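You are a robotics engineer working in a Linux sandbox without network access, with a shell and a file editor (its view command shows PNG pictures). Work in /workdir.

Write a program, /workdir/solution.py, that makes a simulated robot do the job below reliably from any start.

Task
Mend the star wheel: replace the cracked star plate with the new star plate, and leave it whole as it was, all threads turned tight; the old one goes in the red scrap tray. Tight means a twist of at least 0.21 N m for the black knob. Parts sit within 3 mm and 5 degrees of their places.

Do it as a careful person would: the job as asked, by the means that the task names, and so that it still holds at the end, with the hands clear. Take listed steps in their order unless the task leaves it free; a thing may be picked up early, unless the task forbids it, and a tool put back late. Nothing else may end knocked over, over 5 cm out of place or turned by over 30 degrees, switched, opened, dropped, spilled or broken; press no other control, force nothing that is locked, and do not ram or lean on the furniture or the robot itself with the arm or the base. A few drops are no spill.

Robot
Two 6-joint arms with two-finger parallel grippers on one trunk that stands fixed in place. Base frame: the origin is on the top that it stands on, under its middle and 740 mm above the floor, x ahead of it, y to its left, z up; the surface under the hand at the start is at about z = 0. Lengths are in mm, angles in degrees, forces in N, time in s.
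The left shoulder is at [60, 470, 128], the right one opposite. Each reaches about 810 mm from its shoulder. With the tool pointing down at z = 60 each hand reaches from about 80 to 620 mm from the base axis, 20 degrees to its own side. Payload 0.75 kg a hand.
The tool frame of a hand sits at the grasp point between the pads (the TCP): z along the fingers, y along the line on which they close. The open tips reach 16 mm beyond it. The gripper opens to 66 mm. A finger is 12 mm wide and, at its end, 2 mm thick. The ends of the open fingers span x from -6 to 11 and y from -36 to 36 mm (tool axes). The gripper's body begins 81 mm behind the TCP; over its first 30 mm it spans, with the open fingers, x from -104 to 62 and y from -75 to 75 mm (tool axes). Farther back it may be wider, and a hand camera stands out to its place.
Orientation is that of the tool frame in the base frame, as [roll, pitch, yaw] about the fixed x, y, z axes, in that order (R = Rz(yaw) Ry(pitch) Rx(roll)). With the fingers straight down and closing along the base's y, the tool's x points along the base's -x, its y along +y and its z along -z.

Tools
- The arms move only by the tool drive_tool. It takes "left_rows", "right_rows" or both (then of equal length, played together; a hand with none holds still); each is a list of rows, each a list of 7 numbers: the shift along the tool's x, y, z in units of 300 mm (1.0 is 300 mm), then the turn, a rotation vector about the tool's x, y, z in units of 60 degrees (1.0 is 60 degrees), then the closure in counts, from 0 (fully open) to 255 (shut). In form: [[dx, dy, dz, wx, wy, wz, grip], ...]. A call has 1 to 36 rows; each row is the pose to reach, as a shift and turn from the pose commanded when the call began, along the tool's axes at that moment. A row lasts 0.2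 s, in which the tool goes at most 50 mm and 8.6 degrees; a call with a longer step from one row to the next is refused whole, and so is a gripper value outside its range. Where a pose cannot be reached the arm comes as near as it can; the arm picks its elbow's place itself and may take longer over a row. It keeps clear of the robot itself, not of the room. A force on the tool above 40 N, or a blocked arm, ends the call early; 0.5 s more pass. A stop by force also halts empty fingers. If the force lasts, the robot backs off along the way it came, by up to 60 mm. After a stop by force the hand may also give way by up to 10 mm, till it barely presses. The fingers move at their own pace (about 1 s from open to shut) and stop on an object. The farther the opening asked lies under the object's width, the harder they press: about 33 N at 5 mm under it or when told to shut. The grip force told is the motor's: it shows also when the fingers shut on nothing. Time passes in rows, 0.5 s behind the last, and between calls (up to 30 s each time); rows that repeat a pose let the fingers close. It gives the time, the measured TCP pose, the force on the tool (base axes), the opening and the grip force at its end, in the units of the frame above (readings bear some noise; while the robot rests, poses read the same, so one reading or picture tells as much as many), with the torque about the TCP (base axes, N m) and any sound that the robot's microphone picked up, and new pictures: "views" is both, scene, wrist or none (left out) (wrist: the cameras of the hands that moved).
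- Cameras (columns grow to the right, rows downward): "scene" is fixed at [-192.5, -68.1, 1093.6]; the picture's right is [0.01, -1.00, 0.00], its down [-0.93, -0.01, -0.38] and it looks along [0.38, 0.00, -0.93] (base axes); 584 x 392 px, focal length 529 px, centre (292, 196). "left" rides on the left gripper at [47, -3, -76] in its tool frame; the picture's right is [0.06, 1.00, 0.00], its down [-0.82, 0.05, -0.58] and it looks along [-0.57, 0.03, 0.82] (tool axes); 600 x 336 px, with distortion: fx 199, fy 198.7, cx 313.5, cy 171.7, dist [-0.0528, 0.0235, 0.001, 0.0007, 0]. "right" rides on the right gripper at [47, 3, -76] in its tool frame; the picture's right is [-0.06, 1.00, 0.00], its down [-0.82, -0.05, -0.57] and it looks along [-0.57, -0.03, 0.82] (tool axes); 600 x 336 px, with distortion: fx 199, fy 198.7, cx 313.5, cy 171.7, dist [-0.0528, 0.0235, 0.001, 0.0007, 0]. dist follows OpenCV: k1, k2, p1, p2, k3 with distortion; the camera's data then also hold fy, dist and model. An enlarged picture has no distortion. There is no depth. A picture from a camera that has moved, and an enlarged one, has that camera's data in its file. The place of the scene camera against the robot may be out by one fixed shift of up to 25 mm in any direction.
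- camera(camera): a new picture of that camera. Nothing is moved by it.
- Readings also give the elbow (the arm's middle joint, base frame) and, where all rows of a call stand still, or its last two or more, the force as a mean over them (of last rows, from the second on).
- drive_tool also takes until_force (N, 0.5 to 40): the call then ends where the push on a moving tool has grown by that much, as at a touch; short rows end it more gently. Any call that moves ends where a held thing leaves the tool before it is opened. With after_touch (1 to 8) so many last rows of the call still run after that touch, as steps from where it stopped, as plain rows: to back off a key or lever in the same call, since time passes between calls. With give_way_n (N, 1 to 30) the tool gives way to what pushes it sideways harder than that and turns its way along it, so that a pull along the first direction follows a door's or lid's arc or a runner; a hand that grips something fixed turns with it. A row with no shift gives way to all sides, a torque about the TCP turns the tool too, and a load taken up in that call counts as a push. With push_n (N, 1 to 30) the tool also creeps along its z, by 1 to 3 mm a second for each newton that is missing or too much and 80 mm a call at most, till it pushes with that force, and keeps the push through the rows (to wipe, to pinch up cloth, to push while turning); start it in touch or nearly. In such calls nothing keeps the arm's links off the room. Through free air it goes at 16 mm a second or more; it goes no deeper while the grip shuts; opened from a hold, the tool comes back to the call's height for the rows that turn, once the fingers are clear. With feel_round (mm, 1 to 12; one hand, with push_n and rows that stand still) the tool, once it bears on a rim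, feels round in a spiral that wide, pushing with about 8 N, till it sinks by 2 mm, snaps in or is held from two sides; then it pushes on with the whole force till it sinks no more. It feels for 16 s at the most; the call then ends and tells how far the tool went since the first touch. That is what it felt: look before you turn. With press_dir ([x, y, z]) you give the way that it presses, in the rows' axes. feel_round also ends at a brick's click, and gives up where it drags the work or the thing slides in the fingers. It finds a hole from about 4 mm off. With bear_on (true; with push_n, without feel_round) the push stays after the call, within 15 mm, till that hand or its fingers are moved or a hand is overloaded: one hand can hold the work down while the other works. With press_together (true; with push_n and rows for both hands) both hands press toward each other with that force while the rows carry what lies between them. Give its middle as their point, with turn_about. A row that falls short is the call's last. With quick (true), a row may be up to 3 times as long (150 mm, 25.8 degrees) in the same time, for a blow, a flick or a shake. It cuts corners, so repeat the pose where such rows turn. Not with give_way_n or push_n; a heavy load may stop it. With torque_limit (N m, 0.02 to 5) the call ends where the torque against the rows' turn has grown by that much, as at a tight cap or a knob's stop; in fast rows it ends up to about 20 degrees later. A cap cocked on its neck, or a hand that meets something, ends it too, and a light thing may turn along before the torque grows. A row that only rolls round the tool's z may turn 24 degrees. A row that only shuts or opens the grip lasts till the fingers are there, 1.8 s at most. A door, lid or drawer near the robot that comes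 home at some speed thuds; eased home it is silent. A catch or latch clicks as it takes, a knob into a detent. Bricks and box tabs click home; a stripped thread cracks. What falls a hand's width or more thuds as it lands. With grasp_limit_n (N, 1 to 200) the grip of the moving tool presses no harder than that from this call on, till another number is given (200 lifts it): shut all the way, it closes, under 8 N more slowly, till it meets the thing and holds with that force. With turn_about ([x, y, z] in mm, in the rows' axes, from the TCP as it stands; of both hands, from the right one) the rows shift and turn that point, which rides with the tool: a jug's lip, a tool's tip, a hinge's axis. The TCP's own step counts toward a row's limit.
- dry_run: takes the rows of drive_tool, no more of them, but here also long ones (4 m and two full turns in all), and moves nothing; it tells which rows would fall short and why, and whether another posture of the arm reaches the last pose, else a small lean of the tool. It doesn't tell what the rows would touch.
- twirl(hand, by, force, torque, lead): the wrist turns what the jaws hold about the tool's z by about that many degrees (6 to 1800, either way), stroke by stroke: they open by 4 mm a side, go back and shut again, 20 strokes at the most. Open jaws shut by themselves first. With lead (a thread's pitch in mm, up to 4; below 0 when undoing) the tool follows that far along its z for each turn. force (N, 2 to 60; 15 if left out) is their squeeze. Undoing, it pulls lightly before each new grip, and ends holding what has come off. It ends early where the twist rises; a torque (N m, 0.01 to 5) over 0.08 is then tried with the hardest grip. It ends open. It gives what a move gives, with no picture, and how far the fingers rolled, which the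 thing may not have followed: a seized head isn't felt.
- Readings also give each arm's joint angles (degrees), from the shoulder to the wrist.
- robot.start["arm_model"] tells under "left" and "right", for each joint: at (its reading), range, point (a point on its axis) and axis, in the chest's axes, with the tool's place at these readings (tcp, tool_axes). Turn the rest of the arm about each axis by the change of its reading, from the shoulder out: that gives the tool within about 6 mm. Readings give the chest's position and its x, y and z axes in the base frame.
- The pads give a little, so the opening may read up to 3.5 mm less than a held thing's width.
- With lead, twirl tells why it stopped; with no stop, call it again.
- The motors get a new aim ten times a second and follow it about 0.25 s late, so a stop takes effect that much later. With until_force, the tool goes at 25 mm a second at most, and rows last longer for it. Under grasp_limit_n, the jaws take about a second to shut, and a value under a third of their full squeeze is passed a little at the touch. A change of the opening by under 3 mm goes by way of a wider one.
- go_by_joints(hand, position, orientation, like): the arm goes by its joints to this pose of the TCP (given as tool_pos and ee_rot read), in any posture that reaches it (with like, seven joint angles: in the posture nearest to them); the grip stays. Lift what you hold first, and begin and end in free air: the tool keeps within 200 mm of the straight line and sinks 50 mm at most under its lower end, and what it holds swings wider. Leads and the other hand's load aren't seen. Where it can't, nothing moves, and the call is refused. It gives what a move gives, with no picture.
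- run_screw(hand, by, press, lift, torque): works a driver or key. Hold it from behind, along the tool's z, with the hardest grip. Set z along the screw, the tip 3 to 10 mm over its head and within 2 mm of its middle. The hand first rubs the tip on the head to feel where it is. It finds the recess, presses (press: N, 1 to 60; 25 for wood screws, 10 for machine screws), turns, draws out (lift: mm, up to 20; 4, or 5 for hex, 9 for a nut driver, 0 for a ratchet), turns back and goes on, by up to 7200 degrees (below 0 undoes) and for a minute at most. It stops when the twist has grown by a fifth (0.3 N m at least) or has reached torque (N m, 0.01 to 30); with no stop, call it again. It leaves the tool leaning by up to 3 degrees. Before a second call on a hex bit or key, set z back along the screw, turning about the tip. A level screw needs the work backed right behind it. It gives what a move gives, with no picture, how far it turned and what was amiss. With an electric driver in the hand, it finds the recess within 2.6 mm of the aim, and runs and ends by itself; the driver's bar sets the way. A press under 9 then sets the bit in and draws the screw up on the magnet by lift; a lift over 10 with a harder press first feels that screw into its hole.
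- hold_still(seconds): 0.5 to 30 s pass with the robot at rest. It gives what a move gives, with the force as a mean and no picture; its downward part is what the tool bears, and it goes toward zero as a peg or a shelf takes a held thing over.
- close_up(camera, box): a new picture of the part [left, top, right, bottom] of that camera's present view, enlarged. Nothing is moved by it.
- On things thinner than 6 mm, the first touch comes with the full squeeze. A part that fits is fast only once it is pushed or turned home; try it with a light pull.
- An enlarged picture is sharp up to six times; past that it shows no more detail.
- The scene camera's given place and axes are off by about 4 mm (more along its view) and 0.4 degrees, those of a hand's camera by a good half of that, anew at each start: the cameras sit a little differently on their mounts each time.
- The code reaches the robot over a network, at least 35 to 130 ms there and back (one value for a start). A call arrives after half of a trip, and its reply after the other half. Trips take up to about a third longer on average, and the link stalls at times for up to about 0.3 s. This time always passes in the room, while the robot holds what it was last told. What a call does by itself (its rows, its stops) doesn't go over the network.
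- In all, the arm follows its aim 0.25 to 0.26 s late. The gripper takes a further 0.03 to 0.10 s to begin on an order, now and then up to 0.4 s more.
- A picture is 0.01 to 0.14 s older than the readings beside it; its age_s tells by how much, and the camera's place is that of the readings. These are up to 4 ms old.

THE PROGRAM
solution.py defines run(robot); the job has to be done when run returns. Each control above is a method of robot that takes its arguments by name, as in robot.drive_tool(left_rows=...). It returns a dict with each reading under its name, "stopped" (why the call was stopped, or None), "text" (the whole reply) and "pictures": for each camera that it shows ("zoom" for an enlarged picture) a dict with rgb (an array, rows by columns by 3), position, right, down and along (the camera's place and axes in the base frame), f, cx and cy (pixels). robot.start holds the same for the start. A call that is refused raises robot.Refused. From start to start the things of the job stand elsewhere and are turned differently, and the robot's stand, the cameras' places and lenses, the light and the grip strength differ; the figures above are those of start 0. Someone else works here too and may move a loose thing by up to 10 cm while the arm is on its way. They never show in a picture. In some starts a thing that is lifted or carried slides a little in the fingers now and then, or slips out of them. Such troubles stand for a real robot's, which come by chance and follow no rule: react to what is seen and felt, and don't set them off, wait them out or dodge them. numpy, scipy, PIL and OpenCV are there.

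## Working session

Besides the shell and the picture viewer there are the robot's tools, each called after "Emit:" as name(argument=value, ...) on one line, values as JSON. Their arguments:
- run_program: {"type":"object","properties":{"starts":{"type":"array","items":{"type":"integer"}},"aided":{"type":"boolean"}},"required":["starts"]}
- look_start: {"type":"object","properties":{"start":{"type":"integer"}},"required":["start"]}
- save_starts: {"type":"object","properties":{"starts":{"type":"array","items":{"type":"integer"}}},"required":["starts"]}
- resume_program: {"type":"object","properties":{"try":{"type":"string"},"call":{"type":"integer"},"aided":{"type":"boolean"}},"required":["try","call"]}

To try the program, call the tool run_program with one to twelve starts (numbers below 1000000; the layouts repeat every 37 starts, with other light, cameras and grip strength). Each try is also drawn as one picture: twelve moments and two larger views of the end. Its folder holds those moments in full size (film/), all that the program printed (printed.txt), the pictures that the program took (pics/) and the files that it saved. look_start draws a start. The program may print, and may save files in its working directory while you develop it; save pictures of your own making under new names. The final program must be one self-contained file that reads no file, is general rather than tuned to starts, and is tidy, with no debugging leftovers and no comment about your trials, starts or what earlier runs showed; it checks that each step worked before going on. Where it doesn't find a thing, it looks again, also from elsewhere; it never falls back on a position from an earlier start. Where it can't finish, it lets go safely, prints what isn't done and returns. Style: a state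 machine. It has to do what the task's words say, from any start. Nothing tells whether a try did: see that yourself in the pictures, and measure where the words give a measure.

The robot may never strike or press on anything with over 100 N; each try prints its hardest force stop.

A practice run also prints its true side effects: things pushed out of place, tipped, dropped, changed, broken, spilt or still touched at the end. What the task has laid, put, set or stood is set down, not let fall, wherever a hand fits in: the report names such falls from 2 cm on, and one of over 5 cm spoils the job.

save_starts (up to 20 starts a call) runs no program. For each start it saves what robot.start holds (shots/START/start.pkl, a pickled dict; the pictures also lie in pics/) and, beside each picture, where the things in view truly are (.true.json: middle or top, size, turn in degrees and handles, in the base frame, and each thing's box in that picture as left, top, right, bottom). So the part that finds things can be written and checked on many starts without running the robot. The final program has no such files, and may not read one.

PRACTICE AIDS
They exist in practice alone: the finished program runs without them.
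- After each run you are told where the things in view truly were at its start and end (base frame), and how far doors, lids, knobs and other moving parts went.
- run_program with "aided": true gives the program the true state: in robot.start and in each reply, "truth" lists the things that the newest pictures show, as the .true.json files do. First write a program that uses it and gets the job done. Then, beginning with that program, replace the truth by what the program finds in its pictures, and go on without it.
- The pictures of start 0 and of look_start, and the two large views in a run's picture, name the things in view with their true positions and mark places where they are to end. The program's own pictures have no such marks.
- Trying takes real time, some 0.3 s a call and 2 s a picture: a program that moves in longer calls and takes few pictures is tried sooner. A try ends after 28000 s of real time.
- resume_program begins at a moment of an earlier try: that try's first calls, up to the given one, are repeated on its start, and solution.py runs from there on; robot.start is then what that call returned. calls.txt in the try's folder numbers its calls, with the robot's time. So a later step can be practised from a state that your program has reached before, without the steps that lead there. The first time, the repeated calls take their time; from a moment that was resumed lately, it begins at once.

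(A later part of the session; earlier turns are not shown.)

```bash
cd /workdir && cat src/1_geom.py src/2_view.py src/3_shapes.py
```

```text
"""Mend the star wheel: take it apart, scrap the cracked plate, and build it up again on the new one.

The class Job at the end is the state machine. Each of its states is a method that returns the next:

    prepare -> find_wheel -> survey -> (begin_task -> ... -> end_task, once for each move of a part) -> finish

    taking a part:   begin_task -> check_spot -> take -> pick, or approach_knob -> unscrew -> lift
    to the table:    lift -> lay -> end_task
    to the tray:     lift -> scrap -> check_tray -> end_task
    to the wheel:    lift -> mount -> check_seat, or screw -> end_task
    after a setback: recover -> lift, unload or search -> begin_task, or at last give_up
"""

import contextlib
import copy
import functools
from dataclasses import dataclass
from typing import Callable

import cv2
import numpy as np
from scipy import ndimage, optimize
from scipy.spatial.transform import Rotation

# ---------------------------------------------------------------------------
# Poses: 4 x 4 matrices, mm and degrees
# ---------------------------------------------------------------------------


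def pose(position=(0, 0, 0), turn=(0, 0, 0)):
    """The pose with this position and this rotation vector."""
    T = np.eye(4)
    T[:3, :3] = Rotation.from_rotvec(turn, degrees=True).as_matrix()
    T[:3, 3] = position
    return T


def upright(xy, z, yaw=0.0):
    return pose((xy[0], xy[1], z), (0, 0, yaw))


def hand_down(xy, z, yaw):
    """A tool pose with the fingers down and the camera looking toward yaw."""
    return upright(xy, z, yaw) @ pose(turn=(0, 180, 0))


def inverse(T):
    return np.linalg.inv(T)


def apply(T, points):
    return np.asarray(points, float) @ T[:3, :3].T + T[:3, 3]


def nudged(T, step):
    """T shifted by step[:3] and turned about its own origin by step[3:], in base axes."""
    moved = pose(T[:3, 3] + step[:3], step[3:])
    moved[:3, :3] = moved[:3, :3] @ T[:3, :3]
    return moved


def gap(start, end):
    """The step with which nudged() leads from start to end."""
    turn = Rotation.from_matrix(end[:3, :3] @ start[:3, :3].T).as_rotvec(degrees=True)
    return np.r_[end[:3, 3] - start[:3, 3], turn]


def raised(T, by):
    return pose((0, 0, by)) @ T


def at_height(T, z):
    return raised(T, z - T[2, 3])


def turned(T, yaw):
    return T @ pose(turn=(0, 0, yaw))


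def wrap(angle, period=360.0):
    return (angle + period / 2) % period - period / 2


def heading(vector):
    return float(np.degrees(np.arctan2(vector[1], vector[0])))


def toward(yaw):
    return np.array([np.cos(np.radians(yaw)), np.sin(np.radians(yaw))])


def lean(T):
    """The angle between a pose's z axis and the vertical."""
    return float(np.degrees(np.arccos(min(1.0, abs(T[2, 2])))))


def norm(vector):
    return float(np.linalg.norm(vector))


# ---------------------------------------------------------------------------
# Pictures, and fitting the edges of known shapes to them
# ---------------------------------------------------------------------------


def camera_pose(picture):
    axes = np.array([picture["right"], picture["down"], picture["along"]]).T
    return pose(picture["position"], Rotation.from_matrix(axes).as_rotvec(degrees=True))


def sample(image, pixels):
    """The image's values at an (n, m, 2) array of pixels."""
    pixels = np.clip(pixels, -1e4, 1e4).astype(np.float32)
    return cv2.remap(image, pixels[..., 0], pixels[..., 1], cv2.INTER_LINEAR, borderMode=cv2.BORDER_REPLICATE)


def edge_field(image, blur, floor):
    """Cosine and sine of twice the edges' direction, fading where the contrast is under floor."""
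    smooth = cv2.GaussianBlur(image, (0, 0), blur)
    dx = cv2.Sobel(smooth, cv2.CV_32F, 1, 0, scale=1 / 8)
    dy = cv2.Sobel(smooth, cv2.CV_32F, 0, 1, scale=1 / 8)
    xx, xy, yy = (dx * dx).mean(2), (dx * dy).mean(2), (dy * dy).mean(2)
    return np.dstack([xx - yy, 2 * xy]) / (xx + yy + floor ** 2)[..., None]


def doubled(normals):
    """What edge_field gives at clear edges with these normals."""
    return np.c_[normals[:, 0] ** 2 - normals[:, 1] ** 2, 2 * normals[:, 0] * normals[:, 1]]


class View:
    """A picture with its lens and the pose of its camera."""

    def __init__(self, picture, camera=None):
        self.rgb = np.asarray(picture["rgb"], np.float32)
        self.camera = camera_pose(picture) if camera is None else camera
        self.focal = np.array([picture["f"], picture.get("fy") or picture["f"]], float)
        self.centre = np.array([picture["cx"], picture["cy"]], float) - 0.5
        self.dist = np.zeros(5) if picture.get("dist") is None else np.array(picture["dist"], float)
        self.hidden = np.zeros(self.rgb.shape[:2], np.uint8)

    @functools.lru_cache(maxsize=4)
    def field(self, blur):
        return edge_field(self.rgb, blur, 1.5)

    def hide(self, polygon):
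        """Leave out the part of the picture that this polygon in space covers."""
        cv2.fillPoly(self.hidden, [np.clip(self.project(polygon), -2e4, 2e4).astype(np.int32)], 1)

    def project(self, points):
        local = apply(inverse(self.camera), points)
        depth = np.maximum(local[..., 2], 1.0)
        x, y = local[..., 0] / depth, local[..., 1] / depth
        k1, k2, p1, p2, k3 = self.dist
        rr = x * x + y * y
        gain = 1 + rr * (k1 + rr * (k2 + rr * k3))
        bent = [x * gain + 2 * p1 * x * y + p2 * (rr + 2 * x * x), y * gain + p1 * (rr + 2 * y * y) + 2 * p2 * x * y]
        return np.stack(bent, -1) * self.focal + self.centre

    def shows(self, pixels, margin=2):
        height, width = self.rgb.shape[:2]
        inside = np.clip(pixels, margin, np.array([width, height]) - 1 - margin)
        column, row = np.moveaxis(np.round(inside).astype(int), -1, 0)
        return np.all(inside == pixels, axis=-1) & (self.hidden[row, column] == 0)

    def edges(self, shape, T):
        """A shape's edge points at pose T: in space, in the picture, and their normals there."""
        points, tangents = shape(apply(inverse(T), self.camera[:3, 3]))
        pixels = self.project(apply(T, points))
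        along = self.project(apply(T, points + 0.05 * tangents)) - pixels
        along /= np.linalg.norm(along, axis=1)[:, None] + 1e-12
        keep = self.shows(pixels)
        return apply(T, points)[keep], pixels[keep], np.c_[-along[:, 1], along[:, 0]][keep]

    def nearest_edges(self, pixels, normals, reach):
        """How far along each normal the likeliest edge lies, and its contrast."""
        steps = np.arange(-reach - 2, reach + 2.01, 0.5)
        profile = sample(self.rgb, pixels[:, None] + normals[:, None] * steps[:, None])
        slope = 2 * ndimage.gaussian_filter1d(profile, 1.4, axis=1, order=1, mode="nearest")
        slope = np.sqrt((slope ** 2).mean(2))
        before, here, after = slope[:, :-2], slope[:, 1:-1], slope[:, 2:]
        merit = (here >= before) & (here > after)
        merit = merit * here / (here + 6) * np.exp(-0.5 * (steps[1:-1] / (0.7 * reach)) ** 2)
        best = np.arange(len(pixels)), merit.argmax(1)
        bend = np.minimum(before[best] - 2 * here[best] + after[best], -1e-6)
        shift = np.clip(0.25 * (before[best] - after[best]) / bend, -0.25, 0.25)
        return steps[1:-1][best[1]] + shift, here[best] * (merit[best] > 0)


def fit(views, shape, guess, spread, reaches=(5, 3, 2, 1.5, 1.5), start=None):
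    """The pose near guess at which shape lies on the views' edges, and the share of it that does.

    spread tells how far guess may be out, for each part of a step as in nudged().
    """
    T, share = guess if start is None else start, 0.0
    stiffness = np.diag(1 / np.array(spread, float) ** 2)
    for reach in reaches:
        slopes, misses, contrasts = [], [], []
        for view in views:
            points, pixels, normals = view.edges(shape, T)
            if not len(points):
                continue
            moves = [np.broadcast_to(axis, points.shape) for axis in np.eye(3)]
            moves += [np.radians(np.cross(axis, points - T[:3, 3])) for axis in np.eye(3)]
            slopes.append(((view.project(points + 0.01 * np.array(moves)) - pixels) * normals).sum(2).T / 0.01)
            miss, contrast = view.nearest_edges(pixels, normals, reach)
            misses.append(miss)
            contrasts.append(contrast)
        if sum(map(len, misses)) < 12:
            return T, 0.0
        slopes, misses, contrasts = np.vstack(slopes), np.concatenate(misses), np.concatenate(contrasts)
        step, off = np.zeros(6), gap(guess, T)
        for scale in reach * np.array([1, 0.6, 0.4, 0.3, 0.25, 0.25]):
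            weights = contrasts ** 2 / (contrasts ** 2 + 4) / (1 + ((misses - slopes @ step) / scale) ** 2) ** 2
            weighted = slopes.T * weights
            step = np.linalg.solve(weighted @ slopes + stiffness, weighted @ misses - stiffness @ off)
        T = nudged(T, step)
        share = float(np.mean((np.abs(misses - slopes @ step) < 0.6 * reach) & (contrasts > 1.2)))
    return T, share


def slide(view, shape, guess, span, step, yaws=(0,), blur=1.2):
    """The best match of shape among level shifts of guess by up to span and the given turns."""
    field = view.field(blur)
    line = np.arange(-span, span + 0.01, step)
    shifts = np.stack(np.meshgrid(line, line, [0.0]), -1).reshape(-1, 3)
    best = guess, -1.0
    for yaw in yaws:
        T = turned(guess, yaw)
        points, _, normals = view.edges(shape, T)
        if len(points) < 12:
            continue
        pixels = view.project(points + shifts[:, None])
        scores = ((sample(field, pixels) * doubled(normals)).sum(2) * view.shows(pixels)).mean(1)
        if scores.max() > best[1]:
            best = pose(shifts[scores.argmax()]) @ T, float(scores.max())
    return best


def best_of(matches):
    """Of pairs of a pose and its score, the best."""
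    return max(matches, key=lambda match: match[1])


def ranked(matches):
    """Of such pairs, the poses from the best to the worst."""
    return [match[0] for match in sorted(matches, key=lambda match: -match[1])]


def seek(view, shape, guess, span, spread):
    """Fit shape from guess, and from its best match within span of guess. Gives the better fit."""
    if norm(guess[:3, 3] - view.camera[:3, 3]) / view.focal[0] < 0.3:
        step, blur, reaches = 0.5, 2.0, (8, 5, 3, 2.5, 2.5)
    else:
        step, blur, reaches = 1.0, 1.2, (5, 3, 2, 1.5, 1.5)
    starts = guess, slide(view, shape, guess, span, step, blur=blur)[0]
    return best_of(fit([view], shape, guess, spread, reaches, start) for start in starts)


# ---------------------------------------------------------------------------
# The parts' shapes. Each has its origin in the middle of its underside, and
# gives the edge points and their tangents as seen from an eye in its own frame.
# ---------------------------------------------------------------------------

PLATE_RADIUS, PLATE_THICK = 80.0, 10.0
POCKET_CIRCLE, POCKET_RADIUS = 74.0, 18.5
BORE_RADIUS, HOLE_RADIUS = 12.75, 4.75
STUD_TOP = 110.4
STUDS = [36.0 * toward(angle) for angle in (0, 120, 240)]
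POCKETS = [POCKET_CIRCLE * toward(angle) for angle in range(30, 360, 60)]


def arc(centre, radius, count, first=0.0, last=360.0):
    """Points on a circle's arc, and their directions from its centre."""
    normals = toward(first + (last - first) * (np.arange(count) + 0.5) / count).T
    return np.asarray(centre) + radius * normals, normals


def at_level(points, normals, z):
    flat = np.zeros(len(points))
    return np.c_[points, flat + z], np.c_[-normals[:, 1], normals[:, 0], flat]


def joined(pieces):
    return np.vstack([piece[0] for piece in pieces]), np.vstack([piece[1] for piece in pieces])


def plate_outline():
    """The rim and the bore of a star plate, with normals that point out of the material."""
    R, C, r = PLATE_RADIUS, POCKET_CIRCLE, POCKET_RADIUS
    tooth = 30 - np.degrees(np.arccos((R * R + C * C - r * r) / (2 * R * C)))
    pocket = np.degrees(np.arccos((r * r + C * C - R * R) / (2 * r * C)))
    teeth = joined([arc((0, 0), R, 16, angle - tooth, angle + tooth) for angle in range(0, 360, 60)])
    hollows = [arc(at, r, 22, heading(-at) - pocket, heading(-at) + pocket) for at in POCKETS]
    points, normals = joined(hollows + [arc((0, 0), BORE_RADIUS, 30)])
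    return joined([teeth, (points, -normals)])


OUTLINE = plate_outline()
HOLES = joined([(points, -normals) for points, normals in (arc(at, HOLE_RADIUS, 16) for at in STUDS)])


def in_plate(points):
    radius = np.linalg.norm(points, axis=-1)
    solid = (radius < PLATE_RADIUS) & (radius > BORE_RADIUS)
    for centres, size in ((POCKETS, POCKET_RADIUS), (STUDS, HOLE_RADIUS)):
        for centre in centres:
            solid &= np.linalg.norm(points - centre, axis=-1) > size
    return solid


def plate_shape(holes=True, faces=True):
    """A star plate; faces: with the edges between its top and the sides in view."""
    points, normals = joined([OUTLINE, HOLES]) if holes else OUTLINE

    def shape(eye):
        sight = (eye[:2] - points) * PLATE_THICK / max(eye[2], 2 * PLATE_THICK)
        side = (sight * normals).sum(1)
        low = (side > 0) & ~in_plate(points + sight) & ~in_plate(points + sight / 2)
        top = (side <= 0) | (faces & (side > 2))
        return joined([at_level(points[top], normals[top], PLATE_THICK), at_level(points[low], normals[low], 0)])

    return shape


def segment(start, end, count):
    start, end = np.array(start, float), np.array(end, float)
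    shares = (np.arange(count)[:, None] + 1) / (count + 1)
    return start + (end - start) * shares, np.tile((end - start) / norm(end - start), (count, 1))


def finger_shape(width):
    """The outline of the fingers' ends, in the tool's frame."""
    pieces = []
    for side in (-1, 1):
        y = side * width / 2
        pieces += [segment((-1.4, y, 16), (8.5, y, 16), 14),
                   segment((-1.4, y, 16), (-12.1, y + side * 2.97, -14), 24),
                   segment((8.5, y + side * 1.76, 16), (14.6, y + side * 14.8, -14), 24)]
    return lambda eye: joined(pieces)


def finger_cover(width):
    """Two polygons in the tool's frame that cover the fingers as the hand's camera sees them."""
    corners = np.array([(9.5, -0.7, 17), (-2.4, -0.7, 17), (-29.5, 6.8, -60), (-29.5, 95, -60),
                        (22.5, 95, -24), (22.5, 24, -24), (17, 16, -17), (9.5, 2, 17)])
    return [(corners + (0, width / 2, 0)) * (1, side, 1) for side in (-1, 1)]


def circle(radius, z, count=40, centre=(0, 0)):
    return at_level(*arc(centre, radius, count), z)


def flanks(radius, low, high, eye, count=8):
    """The two straight sides of a cylinder's outline."""
    if norm(eye[:2]) < 1.5 * radius:
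        return []
    spread = np.degrees(np.arccos(radius / norm(eye[:2])))
    feet = [radius * toward(heading(eye) + side * spread) for side in (-1, 1)]
    return [segment((*foot, low), (*foot, high), count) for foot in feet]


def in_sight(pieces, eye, cylinders):
    """What the cylinders, each given as radius, bottom and top, leave to be seen of these edges."""
    points, tangents = joined(pieces)
    rays = points + (eye - points) / norm(eye) * np.array([1, 2, 4, 7, 11, 16, 22])[:, None, None]
    out, z = np.linalg.norm(rays[..., :2], axis=2), rays[..., 2]
    inside = [(out < radius - 0.2) & (z > low + 0.2) & (z < high - 0.2) for radius, low, high in cylinders]
    hidden = np.any(inside, (0, 1))
    return points[~hidden], tangents[~hidden]


def ends_in_sight(eye, height):
    """The height of the end of a round part that is turned to the eye, if one is."""
    slant = 0.25 * norm(eye[:2])
    return [height] if eye[2] > height + slant else [0] if eye[2] < -slant else []


def spacer_shape(eye):
    pieces = [circle(10, 32), circle(10, 0)] + flanks(10, 0, 32, eye, 8 if norm(eye[:2]) < abs(eye[2]) else 18)
    bores = [circle(4.75, np.clip(z, 1, 31), 24) for z in ends_in_sight(eye, 32)]
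    return joined([in_sight(pieces, eye, [(10, 0, 32)])] + bores)


def ring_shape(eye):
    """The brass ring in a knob's top."""
    return joined([circle(6.3, 22), circle(4.7, 22)])


def knob_shape(eye):
    """A knob. Its lobed head passes for a cylinder only from the side."""
    pieces = [circle(9, 0)] + flanks(9, 0, 7.3, eye, 10)
    if norm(eye[:2]) > 2 * abs(eye[2] - 11):
        pieces += [circle(13, 22, 24)] + flanks(14, 10, 21, eye, 4)
    rings = [ring_shape(eye) if z else joined([circle(6, 0), circle(5.2, 0, 20)]) for z in ends_in_sight(eye, 22)]
    return joined([in_sight(pieces, eye, [(9, 0, 10), (14, 10, 21.5)])] + rings)


def holes_shape(eye):
    return at_level(*HOLES, PLATE_THICK)


def hub_shape(eye):
    corners = [np.array(corner) for corner in ((1, 1), (-1, 1), (-1, -1), (1, -1))]
    pieces = [circle(5, 13, 16, 53 * corner) for corner in corners]
    for start, end in zip(corners, corners[1:] + corners[:1]):
        z = 0 if eye[:2] @ (start + end) / 2 > 65 else 8.5
        pieces.append(segment((*65 * start, z), (*65 * end, z), 24))
    points, tangents = joined(pieces)
    crossing = points + (eye - points) * (45 - points[:, 2:]) / (eye[2] - points[:, 2:])
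    free = np.linalg.norm(crossing[:, :2], axis=1) > 52
    rim, normals = arc((0, 0), 48, 80)
    return joined([(points[free], tangents[free]), circle(9.3, 60, 24),
                   at_level(rim, normals, np.where(normals @ eye[:2] > 48, 40.5, 49.5))])
```

```bash
cd /workdir && cat src/5_arm.py src/6_parts.py
```

```text
# ---------------------------------------------------------------------------
# Arms
# ---------------------------------------------------------------------------


class Setback(Exception):
    """A step did not work out."""


class Chain:
    """The kinematics of one arm's six moving joints."""

    MOVING = [0, 1, 3, 4, 5, 6]

    def __init__(self, model, chest):
        self.rest = np.array(model["at"])[self.MOVING]
        self.limits = np.array(model["range"])[self.MOVING]
        self.points = np.array(model["point"])[self.MOVING] + chest
        axes = np.array(model["axis"])[self.MOVING]
        self.axes = axes / np.linalg.norm(axes, axis=1)[:, None]
        turn = Rotation.from_matrix(np.array(model["tool_axes"]).T).as_rotvec(degrees=True)
        self.tool = pose(np.array(model["tcp"]) + chest, turn)

    def forward(self, joints):
        """The tool's pose, and its step (as in nudged) for a degree of each joint."""
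        T, axes, points = np.eye(4), [], []
        for axis, point, angle in zip(self.axes, self.points, joints - self.rest):
            axes.append(T[:3, :3] @ axis)
            points.append(apply(T, point))
            T = T @ pose(point, axis * angle) @ pose(-point)
        T, axes = T @ self.tool, np.array(axes)
        return T, np.vstack([np.radians(np.cross(axes, T[:3, 3] - np.array(points))).T, axes.T])

    def solve(self, target, joints):
        """The joint angles near the given ones that reach target, or None."""
        joints = np.array(joints, float)
        for _ in range(25):
            T, jacobian = self.forward(joints)
            step = np.linalg.lstsq(jacobian, gap(T, target), rcond=None)[0]
            joints += step / max(1.0, np.abs(step).max() / 25)
            if np.abs(step).max() < 0.01:
                return joints
        return None


class Arm:
    """One arm. Its poses are true ones: the readings, put right by what its camera saw."""

    PLAY = np.array([0.22, 0.7, 0.45, 0.17, 0.17, 0.22])  # how far friction lets each joint trail
    TRAVEL = 165.0  # at this height the hand and its load pass over the wheel

    def __init__(self, robot, side):
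        self.robot, self.side = robot, side
        self.chain = Chain(robot.start["arm_model"][side], np.array(robot.start["chest position"]))
        self.shoulder = self.chain.points[1, :2]
        self.lens = robot.start["pictures"][side]
        self.table = None
        self.closure = 0
        self.lead = np.zeros(6)  # how far each joint's aim lies ahead of it
        self.offsets = np.zeros(6)  # true joint angles less the readings
        self.joints = None
        self.note(robot.start)
        self.mount = inverse(self.read) @ camera_pose(self.lens)

    # -- readings

    def note(self, reply, aimed=None):
        self.read = pose(reply[self.side + "_tool_pos"])
        self.read[:3, :3] = Rotation.from_euler("xyz", reply[self.side + "_ee_rot"], degrees=True).as_matrix()
        rounded = np.array(reply[self.side + "_joint angles"])[Chain.MOVING]
        joints = self.chain.solve(self.read, rounded)
        if joints is None or np.abs(joints - rounded).max() > 1:
            joints = rounded
        self.lead = np.zeros(6) if aimed is None else self.lead + aimed - (joints - self.joints)
        self.joints = joints
        self.width = reply[self.side + "_width"]
        self.push = reply[self.side + "_wrist_force"][2]
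        self.torque = reply[self.side + "_wrist_torque"][2]

    @property
    def tool(self):
        return self.chain.forward(self.joints + self.offsets)[0]

    @property
    def holding(self):
        return self.closure == 255 and self.width > 5

    def correct(self, tool):
        """Take tool as the true pose at the present readings."""
        joints = self.chain.solve(tool, self.joints + self.offsets)
        if joints is not None:
            self.offsets = joints - self.joints

    def outward(self, xy):
        return heading(np.asarray(xy)[:2] - self.shoulder)

    def twist(self, T):
        """How far the hand is rolled from looking away from its shoulder."""
        return wrap(heading(-T[:3, 0]) - self.outward(T[:2, 3]))

    @staticmethod
    def reach(z):
        """How far from the shoulder the hand can point down at the height z."""
        return np.sqrt(590 ** 2 - (z + 72) ** 2)

    def within_reach(self, xy, z, yaw):
        """The pose of the hand, pointing down, that comes nearest to xy."""
        out = np.clip(norm(xy[:2] - self.shoulder), 160, self.reach(z))
        return hand_down(self.shoulder + out * toward(self.outward(xy)), z, yaw)

    def vantage(self, xy, z, short=30.0, twist=0.0):
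        """A pose from which the camera looks at xy."""
        yaw = self.outward(xy) + twist
        return self.within_reach(xy[:2] - short * toward(yaw), z, yaw)

    def leeway(self, T):
        """By how many degrees pose T keeps the joints off their limits, a folded elbow and a straight wrist."""
        sense = self.chain.axes[0, 2]  # the two arms count their turns in opposite ways
        joints = self.chain.solve(T, [sense * self.outward(T[:2, 3]), 10, 100, 0, 70, -sense * self.twist(T)])
        if joints is None:
            return -100.0
        low, high = self.chain.limits.T
        return float(min(2 * (164 - joints[2]), joints[4] - 15, *(joints - low), *(high - joints)))

    def slack(self, T):
        """How far the arm is from full stretch at pose T."""
        return 600 - norm(apply(T, (0, 0, -200)) - self.chain.points[1])

    # -- the camera

    def look(self, at=None, across=None):
        """A picture; with at and across, an enlarged one of so many millimetres around that point."""
        view = View(self.lens, self.tool @ self.mount)
        if across is None:
            picture = self.robot.camera(camera=self.side)["pictures"][self.side]
        else:
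            whole = np.array(view.rgb.shape[1::-1])
            half = whole * np.clip(across * view.focal[1] / norm(at - view.camera[:3, 3]) / whole[1], 0.2, 0.9) / 2
            middle = np.clip(view.project(at), half, whole - half)
            box = [int(value) for value in (*(middle - half), *(middle + half))]
            picture = self.robot.close_up(camera=self.side, box=box)["pictures"]["zoom"]
        view = View(picture, view.camera)
        for cover in finger_cover(self.width):
            view.hide(apply(self.tool, cover))
        return view

    def calibrate(self):
        """Find the camera's true place on the hand from how it sees the open fingers."""
        view, shape = self.look(self.tool[:3, 3], 75), finger_shape(self.width)
        view.camera, view.hidden[:] = self.mount, 0
        start, _ = slide(view, shape, np.eye(4), 10, 0.5, blur=2.5)
        fingers, share = fit([view], shape, np.eye(4), (4, 4, 4, 0.1, 0.1, 0.25), (10, 7, 5, 3, 2, 1.5, 1.5), start)
        if share > 0.8:
            self.mount = inverse(fingers) @ self.mount
        return share > 0.8

    # -- motion

    def in_play(self, lead):
        """The part of a lead that friction accounts for. In free air the rest is only the arm's sag."""
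        return np.clip(lead, -self.PLAY, self.PLAY)

    def drive(self, rows, aimed, **options):
        rows = [[*map(float, row[:3] / 300), *map(float, row[3:] / 60), self.closure] for row in rows]
        try:
            reply = self.robot.drive_tool(**{self.side + "_rows": rows}, **options)
        except self.robot.Refused as refusal:
            raise Setback(str(refusal)) from refusal
        stopped = reply["stopped"] or ("the hand fell short" if "out of reach" in reply["text"] else None)
        self.note(reply, None if stopped else aimed)
        return stopped

    def play(self, steps, **options):
        """Move the joints' aim through these steps, each counted from the present aim."""
        aim = self.joints + self.lead
        start = inverse(self.chain.forward(aim)[0])
        rows = [gap(np.eye(4), start @ self.chain.forward(aim + step)[0]) for step in steps]
        stopped = self.drive(rows, steps[-1], **options)
        if stopped:
            raise Setback(stopped)

    def follow(self, poses, **options):
        """Go through the poses, each joint's aim leading by its play."""
        joints, aims, lead = self.joints + self.offsets, [], self.in_play(self.lead)
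        for T in poses:
            after = self.chain.solve(T, joints)
            if after is None or np.any(after < self.chain.limits[:, 0]) or np.any(after > self.chain.limits[:, 1]):
                raise Setback(f"the {self.side} hand cannot reach {np.round(T[:3, 3])}")
            lead = self.in_play(lead + 4 * (after - joints))
            joints = after
            aims.append(joints + lead)
        start = self.joints + self.offsets + self.lead
        for first in range(0, len(aims), 36):
            batch = aims[first:first + 36]
            self.play([aim - start for aim in batch], **options)
            start = batch[-1]
        self.lead = self.in_play(self.lead)

    def path(self, start, end, stride):
        """Poses along a straight line, rolling the way that the wrist's range allows."""
        roll = self.twist(end) - self.twist(start) + wrap(self.outward(end[:2, 3]) - self.outward(start[:2, 3]))
        step = gap(nudged(start, np.r_[0, 0, 0, 0, 0, roll]), end)
        count = int(np.ceil(max(1, norm(step[:3]) / stride, (abs(roll) + norm(step[3:])) / 6)))
        shares = np.arange(1, count + 1) / count
        return [nudged(nudged(start, np.r_[0, 0, 0, 0, 0, roll * s]), step * s) for s in shares]

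    def move(self, target, stride=12.0, via=(), **options):
        poses = [self.tool]
        for T in via:
            poses += self.path(poses[-1], T, 30)
        self.follow(poses[1:] + self.path(poses[-1], target, stride), **options)

    def travel(self, target):
        """Go to target by way of a height that is clear of the work, and around tall things."""
        over = []
        if norm(gap(self.tool, target)[:2]) > 8 or abs(self.twist(target) - self.twist(self.tool)) > 10:
            over = [self.within_reach(T[:2, 3], max(T[2, 3], self.TRAVEL), heading(-T[:3, 0]))
                    for T in (self.tool, target)]
            if self.table and norm(gap(*over)[:2]) > 150:
                over.insert(1, self.table.detour(self.path(*over, 30), self.shoulder))
        self.move(target, via=over)

    def park(self):
        self.travel(hand_down(self.shoulder + (220, 0), 250, 0))

    def settle(self, target, within=0.5, height=2.0, point=(0, 0, 0)):
        """Work off what friction leaves between the free hand and target, judged at a point of the tool."""
        for _ in range(10):
            T, jacobian = self.chain.forward(self.joints + self.offsets)
            jacobian[:3] += np.radians(np.cross(jacobian[3:].T, T[:3, :3] @ point)).T
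            miss = gap(T @ pose(point), target @ pose(point))
            if abs(miss[2]) > height or norm(miss[3:5]) > 0.6 + within or norm(miss[:2]) > 2.5 + within:
                step = np.linalg.solve(jacobian, miss)
            elif norm(miss[:2]) > within or abs(miss[5]) > within:
                step = np.r_[0, 0, 0, 0.8 * np.linalg.solve(jacobian[[0, 1, 5], 3:], miss[[0, 1, 5]])]
            else:
                return
            lead = self.in_play(6 * step)
            change = np.where(np.abs(step) > 0.06, step + lead - self.lead, -0.3 * self.lead)
            self.play(np.linspace(0, change, 3 + int(np.abs(change).max() / 3))[1:])
            self.lead = self.in_play(self.lead)
            within, height = within + 0.04, height + 0.05

    def rise(self, by):
        """The joints' step that lifts the hand by so much."""
        return np.linalg.solve(self.chain.forward(self.joints + self.offsets)[1], [0, 0, by, 0, 0, 0])

    def relax(self):
        """Stop pressing or pulling: aim at where the hand is."""
        with contextlib.suppress(Setback):  # a stop has the same effect
            self.play([-self.lead / 2, -self.lead])

    def touch_down(self, target, above=6.0):
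        """Come down in short steps from just above target till the load bears on something."""
        self.move(raised(target, above), stride=4, until_force=15)
        free, aimed = self.push, self.tool[2, 3]
        while aimed > target[2, 3] - 12:
            self.play([self.rise(-1.7)])
            aimed -= 1.7
            if self.push > free + 5 or self.tool[2, 3] > aimed + 4:
                return
        raise Setback("nothing bears the part")

    def comes_free(self):
        """Pull lightly, and tell whether what the hand holds comes along."""
        start = self.tool[2, 3]
        for _ in range(5):
            self.play([self.rise(3)])
            if self.tool[2, 3] > start + 2:
                return True
            if self.push < -15:
                break
        self.relax()
        return False

    def roll(self, by, step=22.0, sink=0.0, **options):
        """Roll the hand clockwise as seen from above. Tells whether the torque stopped it."""
        count = int(np.ceil(abs(by) / step))
        whole = np.array([0, 0, sink, 0, 0, by])
        jacobian, axes = self.chain.forward(self.joints)[1], self.read[:3, :3]
        aimed = self.rise(-sink) + np.r_[0, 0, 0, 0, 0, by * np.sign(jacobian[3:, 5] @ axes[:, 2])]
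        stopped = self.drive([whole * k / count for k in range(1, count + 1)], aimed, **options)
        if stopped and "torque" not in stopped:
            raise Setback(stopped)
        return bool(stopped)

    def jaws(self, width):
        closure = int(np.clip(round(255 * (1 - width / 66)), 0, 255))
        if closure != self.closure:
            self.closure = closure
            self.play([np.zeros(6)])


# ---------------------------------------------------------------------------
# The parts, and how to find one that is not where it was
# ---------------------------------------------------------------------------

LOWER_SEAT, SPACER_SEAT, UPPER_SEAT, KNOB_SEAT = 50.0, 60.0, 92.0, 102.0
THREAD_START = 109.0  # a loose knob's underside rests at this height
STAND_TOP = 24.0
FINGER_END = np.array([3.5, 0, 11.5])  # the point of the tool at which the fingers' ends pinch


@dataclass(frozen=True, eq=False)
class Kind:
    shape: Callable
    radius: float
    height: float
    rests: dict  # the height of its middle for each tilt at which it can rest
    hold: np.ndarray  # the hand's usual pose on the part
    pinch: np.ndarray  # where the fingers' ends take it in a slanted hold
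    holds_every: int  # after so many degrees about the part's axis it can be held the same way
    fits_every: int  # and after so many it fits its seat again
    opening: float
    widths: tuple  # what the gripper reads when it holds the part
    across: float | None  # how much of it an enlarged picture is to show
    spread: tuple  # how far it may be from where it is thought to lie
    spread_held: tuple  # the same in the hand

    def slanted(self, tip):
        """A hold with the hand tipped from the part's axis by so many degrees."""
        return self.pinch @ pose(turn=(0, tip, 0)) @ pose(-FINGER_END)

    def endwise(self):
        """A hold by both ends, for a part that has rolled against something."""
        return pose((0, 0, self.height / 2), np.full(3, 120 / np.sqrt(3))) @ pose(-FINGER_END)

    def resting(self, place, yaw, tilt):
        """The part's pose when it rests on the point place."""
        middle = upright(place, place[2] + self.rests[abs(tilt)], yaw)
        return middle @ pose(turn=(0, tilt, 0)) @ pose((0, 0, -self.height / 2))

    def middle(self, T):
        return apply(T, (0, 0, self.height / 2))


PLATE = Kind(shape=plate_shape(), radius=PLATE_RADIUS, height=PLATE_THICK, rests={0: 5},
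             hold=hand_down((61, 0), 18.5, 180), pinch=hand_down((64, 0), 8.5, 180),
             holds_every=60, fits_every=120, opening=52, widths=(35, 42),
             across=None, spread=(9, 9, 4, 1, 1, 5), spread_held=(3, 3, 3, 3, 3, 3))
SPACER = Kind(shape=spacer_shape, radius=10, height=32, rests={0: 16, 90: 10},
              hold=hand_down((3, 0), 22, 0), pinch=hand_down((0, 0), 19, 0),
              holds_every=30, fits_every=30, opening=42, widths=(15, 33),
              across=60, spread=(5, 5, 2, 0.5, 0.5, 5), spread_held=(3, 1, 3, 1, 3, 1))
KNOB = Kind(shape=knob_shape, radius=14, height=22, rests={0: 11, 60: 13, 90: 14, 180: 11},
            hold=hand_down((0, 0), 21, 0), pinch=hand_down((0, 0), 15.5, 0),
            holds_every=30, fits_every=30, opening=42, widths=(19, 31),
            across=45, spread=(3, 3, 2, 0.5, 0.5, 5), spread_held=(2, 1, 2, 1, 2, 1))


@dataclass(eq=False)
class Part:
    name: str
    kind: Kind
    pose: np.ndarray  # where it last was
    seat: np.ndarray  # its place on the wheel
    spot: np.ndarray | None = None  # the point on which it is laid aside
    grip: np.ndarray | None = None  # its pose in the hand
    failed: tuple = ()  # the poses in which the hand has not got hold of it
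    proven: tuple = ()  # and those in which it has taken it or set it down

    @property
    def middle(self):
        return self.kind.middle(self.pose)

    @property
    def standing(self):
        return self.pose[2, 2] > 0 and lean(self.pose) < 10

    @property
    def on_studs(self):
        return self.standing and norm(gap(self.seat, self.pose)[:2]) < 8 and self.pose[2, 3] < STUD_TOP + 8

    @property
    def seated(self):
        return self.on_studs and self.pose[2, 3] < self.seat[2, 3] + 4


def find_plate(view, xy, blue, others, top):
    """The pose of a plate near xy that is none of the others, however it leans and up to the height top."""
    for other in others:
        for pixel in view.edges(PLATE.shape, other)[1]:
            cv2.circle(view.hidden, np.round(pixel).astype(int).tolist(), 1, 1, -1)
    face = circle(50, PLATE_THICK)[0]
    for tilt in (0, 16, 27, 37, 46, 54, 62):
        rise = PLATE_RADIUS * np.sin(np.radians(tilt))
        planes = [upright(xy, z, yaw) @ pose(turn=(0, tilt, 0))
                  for yaw in np.linspace(0, 360, max(1, tilt // 3), endpoint=False)
                  for z in np.arange(0, top + 2 * rise, 12 + rise / 4)]
        for T in ranked(match_plate(view, plane, 90, coarse=2) for plane in planes)[:6]:
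            T, share = fit([view], PLATE.shape, T, (20, 20, 20, 10, 10, 10), (8, 8, 6, 5, 4, 3, 2, 1.5, 1.5))
            pixels = view.project(apply(T, face))[None]
            shown = view.shows(pixels)
            if share > 0.62 and shown.mean() > 0.5 and (is_blue(sample(view.rgb, pixels))[shown].mean() > 0.5) == blue:
                return T
    return None


def identify(view, kind, place):
    """The pose of a small part that rests near the point place, in whichever way."""
    def evidence(T, share):
        return (2 * share - 1) * len(view.edges(kind.shape, T)[0])

    def shade(radius):
        return np.median(sample(view.rgb, view.project(kind.middle(T) + circle(radius, 0)[0])[None])[..., 2])

    fits = []
    for tilt in kind.rests:
        guesses = [kind.resting(place, yaw, tilt) for yaw in range(0, 360, 12 if tilt % 180 else 360)]
        matches = ranked(slide(view, kind.shape, T, 16, 0.8, blur=2.0) for T in guesses)
        fits += [fit([view], kind.shape, T, (8, 8, 8, 3, 3, 10), (8, 6, 4, 3, 2, 2)) for T in matches[:5]]
    T, share = max(fits, key=lambda found: evidence(*found))
    dark = shade(8) < 0.65 * shade(24)
    return T if share > 0.72 and evidence(T, share) > (45 if dark else 60) and dark == (kind is KNOB) else None
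```

```bash
cd /workdir && cat src/4_table.py src/7_scene.py; cat tools/hubtest.py; cat tools/ed.py; cat mk.sh; cat tools/rep2.sh
```

```text
# ---------------------------------------------------------------------------
# The table, seen as a plan
# ---------------------------------------------------------------------------

CELL = 2.0
PLAN = np.stack(np.meshgrid(np.arange(-100, 660, CELL), np.arange(-760, 760, CELL)), -1)
TRAY_HALF, TRAY_RIM, TRAY_FLOOR = 105.0, 28.0, 4.0


def is_blue(rgb):
    return (rgb[..., 2] > 1.9 * rgb[..., 0]) & (rgb[..., 2] > 1.15 * rgb[..., 1]) & (rgb[..., 2] > 60)


def is_red(rgb):
    return (rgb[..., 0] > 1.5 * rgb[..., 1]) & (rgb[..., 0] > 1.35 * rgb[..., 2]) & (rgb[..., 0] > 50)


def distance_from(xy):
    return np.linalg.norm(PLAN - np.asarray(xy)[:2], axis=-1)


def room_in(mask):
    """How far each cell lies from the nearest one outside mask."""
    return CELL * ndimage.distance_transform_edt(mask)


def peak(scores):
    return PLAN.reshape(-1, 2)[scores.argmax()], float(scores.max())


def unwarp(view, points):
    """The colours that the view gives to a grid of points, and which of them it shows from above."""
    pixels, rays = view.project(points), points - view.camera[:3, 3]
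    steep = np.hypot(rays[..., 0], rays[..., 1]) < -1.5 * rays[..., 2]
    return sample(view.rgb, pixels), ndimage.binary_erosion(view.shows(pixels) & steep, iterations=3)


def plan(view, z):
    return unwarp(view, np.dstack([PLAN, np.full(PLAN.shape[:2], z)]))


def correlate(layer, stamp):
    return cv2.filter2D(layer.astype(np.float32), -1, stamp.astype(np.float32), borderType=cv2.BORDER_CONSTANT)


@functools.cache
def plate_stamp(yaw):
    """The edge field of a plate that is turned by yaw, as a plan."""
    half = int(PLATE_RADIUS / CELL) + 1
    points, normals = (part @ upright((0, 0), 0, yaw)[:2, :2].T for part in OUTLINE)
    stamp = np.zeros((2 * half + 1, 2 * half + 1, 2))
    np.add.at(stamp, tuple(np.round(points / CELL).astype(int).T[::-1] + half), doubled(normals) / len(points))
    return stamp


def match_plate(view, around, span, coarse=1):
    """The best match of a star plate in the plane of the pose around, and within span of it."""
    line = np.arange(-span - PLATE_RADIUS, span + PLATE_RADIUS, CELL)
    cells = np.stack(np.meshgrid(line, line, [PLATE_THICK]), -1)[:, :, 0]
    image, seen = unwarp(view, apply(around, cells))
    field = edge_field(image, coarse, 1 / coarse) * seen[..., None]
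    within, matches = np.abs(cells).max(2) <= span, []
    for yaw in range(0, 60, 3 * coarse):
        scores = within * sum(correlate(field[..., k], plate_stamp(yaw)[..., k]) for k in (0, 1))
        matches.append((around @ upright(cells.reshape(-1, 3)[scores.argmax()], 0, yaw), float(scores.max())))
    return best_of(matches)


def match_blobs(view, z):
    """For each cell, how fully edges close round it at the distance of a small part's outline."""
    image, seen = plan(view, z)
    field, sides = edge_field(image, 0.8, 1.5) * seen[..., None], []
    for way in map(toward, range(0, 360, 45)):
        facing = cv2.GaussianBlur(np.maximum(field @ doubled(way[None])[0], 0), (0, 0), 1.0)
        inner, outer = (np.round(12 + radius / CELL * way).astype(int).tolist() for radius in (7, 20))
        sides.append(cv2.dilate(facing, cv2.line(np.zeros((25, 25), np.uint8), inner, outer, 1), borderValue=0))
    return np.sort(sides, axis=0)[:3].mean(0)


def fit_blue_plate(view, xy, z):
    """The pose of the blue plate near xy in a view whose own pose may be well out. Gives what fit gives."""
    stencil = copy.copy(view)
    stencil.rgb = np.dstack([is_blue(view.rgb) * np.float32(100)] * 3)
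    shape, spread, fits = plate_shape(holes=False, faces=False), (20, 20, 20, 6, 6, 10), []
    for level in z + np.arange(-24, 25, 8):
        T, _ = match_plate(stencil, upright(xy, level), 100)
        T, _ = fit([stencil], shape, T, spread, (10, 10, 8, 6, 4, 3, 2))
        fits.append(fit([view], shape, T, spread, (2, 1.5, 1.5)))
    return best_of(fits)


def knobs_aligned(view, plate):
    """The plate's pose, turned by one tooth if that puts its holes under the black knobs."""
    tops = np.array([circle(10, PLATE_THICK + 22, 20, stud)[0] for stud in STUDS])
    return min((plate, turned(plate, 60)), key=lambda T: is_blue(sample(view.rgb, view.project(apply(T, tops)))).mean())


def holes_are_odd(view, plate):
    """Whether the plate's holes lie one tooth on from where its pose has them."""
    even, odd = (slide(view, holes_shape, turned(plate, yaw), 1, 0.5)[1] for yaw in (0, 60))
    return odd > even


def match_tray(views):
    """The pose of the square that fits the red in the views best, and the share of it that is seen red."""
    evidence = np.zeros(PLAN.shape[:2])
    for view in views:
        image, seen = plan(view, TRAY_RIM)
        evidence += seen * np.where(is_red(image), 1, -1)
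    line = np.arange(-150, 151, CELL)
    cells, matches = np.stack(np.meshgrid(line, line), -1), []
    for yaw in range(-45, 45, 3):
        stamp = np.abs(cells @ upright((0, 0), 0, yaw)[:2, :2]).max(2) <= TRAY_HALF
        xy, score = peak(correlate(np.sign(evidence), stamp / stamp.sum()))
        matches.append((upright(xy, TRAY_FLOOR, yaw), score))
    return best_of(matches)


def plain_cells(view):
    """The cells in which the view shows nothing but table, and all that it shows."""
    image, shown = plan(view, 0)
    if not shown.any():
        return shown, shown
    shade = cv2.GaussianBlur(image, (0, 0), 1.0) / (np.median(image[shown], axis=0) + 1)
    slope = np.hypot(*np.gradient(shade, CELL, axis=(0, 1))).max(2)
    return shown & (slope < 0.009) & (shade.min(2) > 0.6), shown


class Table:
    """The part of the table that is bare before any part is laid on it."""

    def __init__(self, views, low_things):
        plain = np.any([room_in(plain_cells(view)[0]) > 8 for view in views], axis=0)
        patches, _ = ndimage.label(room_in(plain) >= 25)
        wide = (patches > 0) & (np.bincount(patches.ravel())[patches] >= 150)
        near = np.isin(patches, patches[PLAN[..., 0] < 290])  # farther out, a plain patch may be a thing's side
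        self.bare = room_in(~(wide & near)) < 30
        low = np.any([self.bare] + [distance_from(xy) < radius for xy, radius in low_things], axis=0)
        self.elbow_room = np.float32(room_in(low) - room_in(~low))  # the distance from all that may be tall

    def room_at(self, points):
        return sample(self.elbow_room, (points[None, :, :2] - PLAN[0, 0]) / CELL)[0]

    def detour(self, poses, shoulder):
        """A pose by way of which the hand keeps farther from tall things than on these."""
        start, end = poses[0][:3, 3], poses[-1][:3, 3]

        def cost(via):
            way = np.vstack([np.linspace(start, via[:3, 3], 15), np.linspace(via[:3, 3], end, 15)])
            out = np.linalg.norm(way[:, :2] - shoulder, axis=1)
            cramped = np.maximum(140 - self.room_at(way), 0) + 3 * np.maximum(160 - out, 0)
            return np.linalg.norm(np.diff(way, axis=0), axis=1) @ (1 + (cramped[1:] / 40) ** 2)

        return min((pose((-back, 0, 0)) @ T for T in poses for back in range(0, 121, 30)), key=cost)


# ---------------------------------------------------------------------------
# What is known of the place, and where that leaves room for hands and parts
# ---------------------------------------------------------------------------

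FINGER = np.vstack([np.linspace((-1.4, 2, 16), (-28, 9, -60), 16),
                    np.linspace((8.5, 2, 16), (24, 35, -60), 16)])  # its outer edges, with y counted from the pad
BODY = np.array([(x, side * y, -81) for x, y in ((-104, 25), (-60, 25), (-25, 75), (25, 75), (62, 25), (0, 25))
                 for side in (-1, 1)] + [(0, 0, -150), (0, 0, -240)])
REGRIPS = {90: -54, -90: 36, 180: 180}  # for each tilt, the slanted hold with which to go on from it


class Scene:
    def __init__(self, arms, wheel, tray, new_plate, views):
        def seated(name, kind, z, places):
            seats = [wheel @ upright(xy, z) for xy in places]
            return [Part(name, kind, seat, seat) for seat in seats]

        self.arms, self.wheel, self.tray, self.stand = arms, wheel, tray, new_plate[:2, 3]
        self.cracked, = seated("cracked plate", PLATE, LOWER_SEAT, [(0, 0)])
        self.new = Part("new plate", PLATE, new_plate, self.cracked.seat, spot=new_plate[:3, 3])
        self.blue, = seated("blue plate", PLATE, UPPER_SEAT, [(0, 0)])
        self.upper = seated("spacer", SPACER, SPACER_SEAT, STUDS) + [self.blue] + seated("knob", KNOB, KNOB_SEAT, STUDS)
        self.parts = [self.new, self.cracked] + self.upper
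        low_things = [(wheel[:2, 3], 150), (new_plate[:2, 3], 115), (tray[:2, 3], 170)]
        self.table = Table(views, low_things + [(arm.shoulder, 170) for arm in arms])

    def landmark(self):
        """The shape and pose of the uppermost plate on the wheel, or else of the hub."""
        plates = [part for part in self.parts if part.kind is PLATE and part.seated]
        return (plate_shape(holes=False), plates[-1].seat) if plates else (hub_shape, self.wheel)

    def scrapped(self):
        off = apply(inverse(self.tray), self.cracked.pose[:3, 3])
        return np.abs(off[:2]).max() < TRAY_HALF - PLATE_RADIUS + 10 and off[2] < 8 and lean(self.cracked.pose) < 4

    def things(self, but):
        """All but one part, as upright cylinders: x, y, radius, bottom and top."""
        side = np.arange(-TRAY_HALF, TRAY_HALF, 15)
        rim = [apply(turned(self.tray, yaw), (along, TRAY_HALF - 2, 0)) for along in side for yaw in range(0, 360, 90)]
        things = [(*point[:2], 5, 0, TRAY_RIM) for point in rim]
        things += [(*self.wheel[:2, 3], 72, 0, 9), (*self.wheel[:2, 3], 48, 0, LOWER_SEAT)]
        things += [(*apply(self.wheel, (*stud, 0))[:2], 4, 0, STUD_TOP) for stud in STUDS]
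        things += [(*self.stand, 50, 0, STAND_TOP), (0, 0, 45, 0, 400)]
        things += [(*arm.shoulder, radius, 0, top) for arm in self.arms for radius, top in ((97, 140), (70, 400))]
        things += [(*part.middle[:2], part.kind.radius, *(part.middle[2] + part.kind.height * np.array([-0.5, 0.5])))
                   for part in self.parts if part is not but]
        return np.array(things)

    def leads(self, view, part):
        """Points of the table, or of things on it, on which the view may show a small part, with their scores."""
        view = copy.deepcopy(view)
        leads = [(part.seat[:3, 3], 0.9 * view.shows(view.project(part.seat[:3, 3])))]
        supports = [(top, (x, y), radius) for x, y, radius, _, top in self.things(part)
                    if radius > 45 and top < STUD_TOP]
        for top, centre, radius in sorted(supports, reverse=True) + [(0, (0, 0), np.inf)]:
            scores = match_blobs(view, top + 14) * (distance_from(centre) < radius) * (self.table.elbow_room > -30)
            while (best := peak(scores))[1] > 0.3:
                leads.append((np.r_[best[0], top], best[1]))
                scores[distance_from(best[0]) < 22] = 0
            view.hide(circle(40, top, centre=centre)[0])
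        return leads

    def merits(self, arm, part, hands):
        """For each of the hand's poses: 0 if it has ample room there, and the less room the lower."""
        x, y, radius, bottom, top = self.things(part).T
        finger = FINGER + (0, part.kind.opening / 2, 0)
        fingers = np.vstack([finger, finger * (1, -1, 1)])

        def apart(points):
            """How far the points are from each thing, sideways and in height."""
            beside = np.hypot(points[:, :1] - x, points[:, 1:2] - y) - radius
            return beside, np.maximum(points[:, 2:] - top, bottom - points[:, 2:])

        def merit(hand):
            if hand[2, 2] > -0.4:
                return -1e5
            beside, over = apart(apply(hand, fingers))
            body = apply(hand, BODY)
            limits = [2 * arm.leeway(hand) - 10, arm.slack(hand @ pose((0, 0, -70)))]
            rooms = limits + [3 * beside[over < 1].min(), 2 * min(np.maximum(*apart(body)).min(), *body[:, 2]) - 16,
                              self.table.room_at(body).min() + 10]
            cramped = sum(max(30 - room, 0) + 10 * max(-room, 0) for room in rooms) + 3e3 * (min(limits) < 0)
            failed, proven = (sum(norm(gap(T, hand)) < 25 for T in poses) for poses in (part.failed, part.proven))
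            return -cramped - 200 * failed - 20 * (not proven) - 0.1 * abs(arm.twist(hand))

        return np.array([merit(hand) for hand in hands])

    def handiest(self, arm, part, T, hold, every):
        """Of the turns of the part's pose T by multiples of every, the one that suits the hold best, and its merit."""
        turns = [turned(T, yaw) for yaw in range(0, 360, every)]
        return best_of(zip(turns, self.merits(arm, part, [turn @ hold for turn in turns])))

    def placing(self, arm, part, hold, place):
        """The pose in which the part, held so, is best set down on the point place, and its merit."""
        options = []
        for tilt in [0] + [tilt for tilt in REGRIPS if abs(tilt) in part.kind.rests]:
            poses = [part.kind.resting(place, yaw, tilt) for yaw in range(0, 360, 15)]
            merits = self.merits(arm, part, [T @ hold for T in poses]) - 3 * abs(tilt)
            if tilt and merits.max() > -1e5:
                merits += self.merits(arm, part, [T @ part.kind.slanted(REGRIPS[tilt]) for T in poses])
            options += zip(poses, merits)
        return best_of(options)

    def choose_hold(self, arm, part):
        """The part's pose, turned about its axis to suit the hand, and the hand's pose on it."""
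        kind, options = part.kind, []
        if part.standing:
            T, merit = self.handiest(arm, part, part.pose, kind.hold, kind.holds_every)
            if part.on_studs or merit > -170:
                return T, kind.hold
            options.append(((T, kind.hold), merit + 100))
        lying = kind is not PLATE and lean(part.pose) > 30
        ends = [part.pose] + [part.pose @ pose((0, 0, kind.height), (0, 180, 0))] * (lying and kind is SPACER)
        holds = [(kind.slanted(tip), 180 if lying else kind.holds_every) for tip in range(-162, 181, 18)]
        for hold, every in holds + [(kind.endwise(), 15)] * (lying and lean(part.pose) > 75):
            T, merit = best_of(self.handiest(arm, part, end, hold, every) for end in ends)
            if merit > -1e5:
                options.append(((T, hold), merit + self.placing(arm, part, hold, part.spot)[1]))
        return best_of(options)[0]

    def free_spot(self, part, arms, roomy=False):
        """A bare point of the table that the arms reach, with room for the part and the fingers."""
        free = self.table.bare.copy()
        for other in self.parts:
            for place in (other.middle, other.spot):
                if other is not part and place is not None:
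                    free &= distance_from(place) > other.kind.radius
        out, from_wheel = distance_from(arms[0].shoulder), distance_from(self.wheel[:2, 3])
        behind_wheel = PLAN[..., 0] - self.wheel[0, 3]
        rooms = [3 * (room_in(free) - max(40, part.kind.radius + 12)), out - (280 if roomy else 185), from_wheel - 220,
                 self.table.elbow_room - (110 if roomy else 60), behind_wheel - 40, 260 - behind_wheel]
        rooms += [10 * (arm.reach(60) - distance_from(arm.shoulder)) for arm in arms]
        merit = sum(10 * np.minimum(room, 0) for room in rooms) + np.minimum(self.table.elbow_room, 130)
        merit += 2 * roomy * np.minimum(room_in(free), 120) - 0.4 * out - 0.2 * from_wheel - 1e5 * ~free
        return np.r_[peak(merit)[0], 0.0]


import sys; sys.path.insert(0,'/workdir/tools')
from an import *
D=pickle.load(open('/tmp/hub.pkl','rb'))
def mk(d):
    v=View.__new__(View); v.__dict__=dict(d); v.rgb=v.rgb.astype(np.float32); return v
def studs(eye,n=14,tip=10,foot=0):
    pieces=[]
    for st in STUDS:
        e=eye-(*st,0); c=np.array([*st,0])
        ps=flanks(4,54,106,e,n)
        h=heading(-e)
        if tip: ps.append(at_level(*arc((0,0),3,tip,h-70,h+70),STUD_TOP))
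        if foot: ps.append(at_level(*arc((0,0),4,foot,h+110,h+250),50))
        pieces+=[(p+c,t) for p,t in ps]
    return pieces
def h2(eye): return joined([hub_shape(eye)]+studs(eye))
def h3(eye): return joined([hub_shape(eye)]+studs(eye,tip=0))
if __name__=='__main__':
  rng=np.random.default_rng(0)
  for name,sh in (('old',hub_shape),('studs',h2),('flanks',h3)):
    R=[];B=[];SH=[]
    for d,k,vd,g,T,tool in D:
        if d=='030_start46' and k>176: continue
        v=mk(vd); out=[]
        for i in range(5):
            st=np.r_[rng.normal(0,1.2,3),rng.normal(0,0.7,3)]*(i>0)
            g2=nudged(raised(g,150),st)@pose((0,0,-150))
            T2,s=seek(v,sh,g2,4,(6,6,6,2,2,2)); x=gap(raised(g,110),T2@pose((0,0,110))); Rm=tool[:3,:3].T; out.append(np.r_[Rm@x[:3],Rm@x[3:]]); SH.append(s)
        out=np.array(out); R.append(np.abs(out-out[0]).max(0)); B.append(out[0])
    R=np.array(R);B=np.array(B)
    print(name,len(B),'share',np.percentile(SH,[0,5,50]),'\n  scatter med',np.median(R,0),'max',R.max(0),'\n  bias',B.mean(0),'sd',B.std(0),'max',np.abs(B).max(0))
def sub(f,a,b,n=1):
    f='/workdir/'+f; s=open(f).read(); assert s.count(a)>=1,(f,a); assert n==0 or s.count(a)==n,(f,a,s.count(a)); open(f,'w').write(s.replace(a,b))
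def between(f,a,b,new):
    f='/workdir/'+f; s=open(f).read(); i=s.index(a); j=s.index(b,i+1) if b else len(s); open(f,'w').write(s[:i]+new+s[j:])
G,V,S,T,A,J=['src/'+n for n in ('1_geom.py','2_view.py','3_shapes.py','4_table.py','5_arm.py','8_job.py')]; P,C='src/6_parts.py','src/7_scene.py'
#!/bin/bash
# ./mk.sh [extra debug files]  -> solution.py
cd /workdir; cat src/[0-9]_*.py "$@" > solution.py; cat src/[0-9]_*.py > tools/lib.py; python3 -m py_compile solution.py; date
#!/bin/bash
# per start: counts, and the story from the last DROP on if it did not finish
for d in /workdir/runs/$1*; do f=$d/out.txt; echo "== $(basename $d) tasks $(grep -c 'STATE end_task' $f) drops $(grep -c DROP $f) setbacks $(grep -c SETBACK $f) searches $(grep -c 'STATE search' $f) $(grep -e 'Not fin' -e mended $f | cut -c1-60)"
grep -q mended $f || grep -e SETBACK -e DROP -e TRUTH -e Error -e 'IDENT.*array' -e 'FINDP.*array' -e 'STATE end_task' $f | tac | sed '/STATE end_task/,$d' | tac | sed -e 's/array//g;s/\.0\([,)]\)/\1/g;s/  */ /g;s/\(\.[0-9]\)[0-9]/\1/g;s/stopped in row [0-9]* (left hand): the force on the tool//' | cut -c1-${3:-130} | head -${2:-10}; done; date
```

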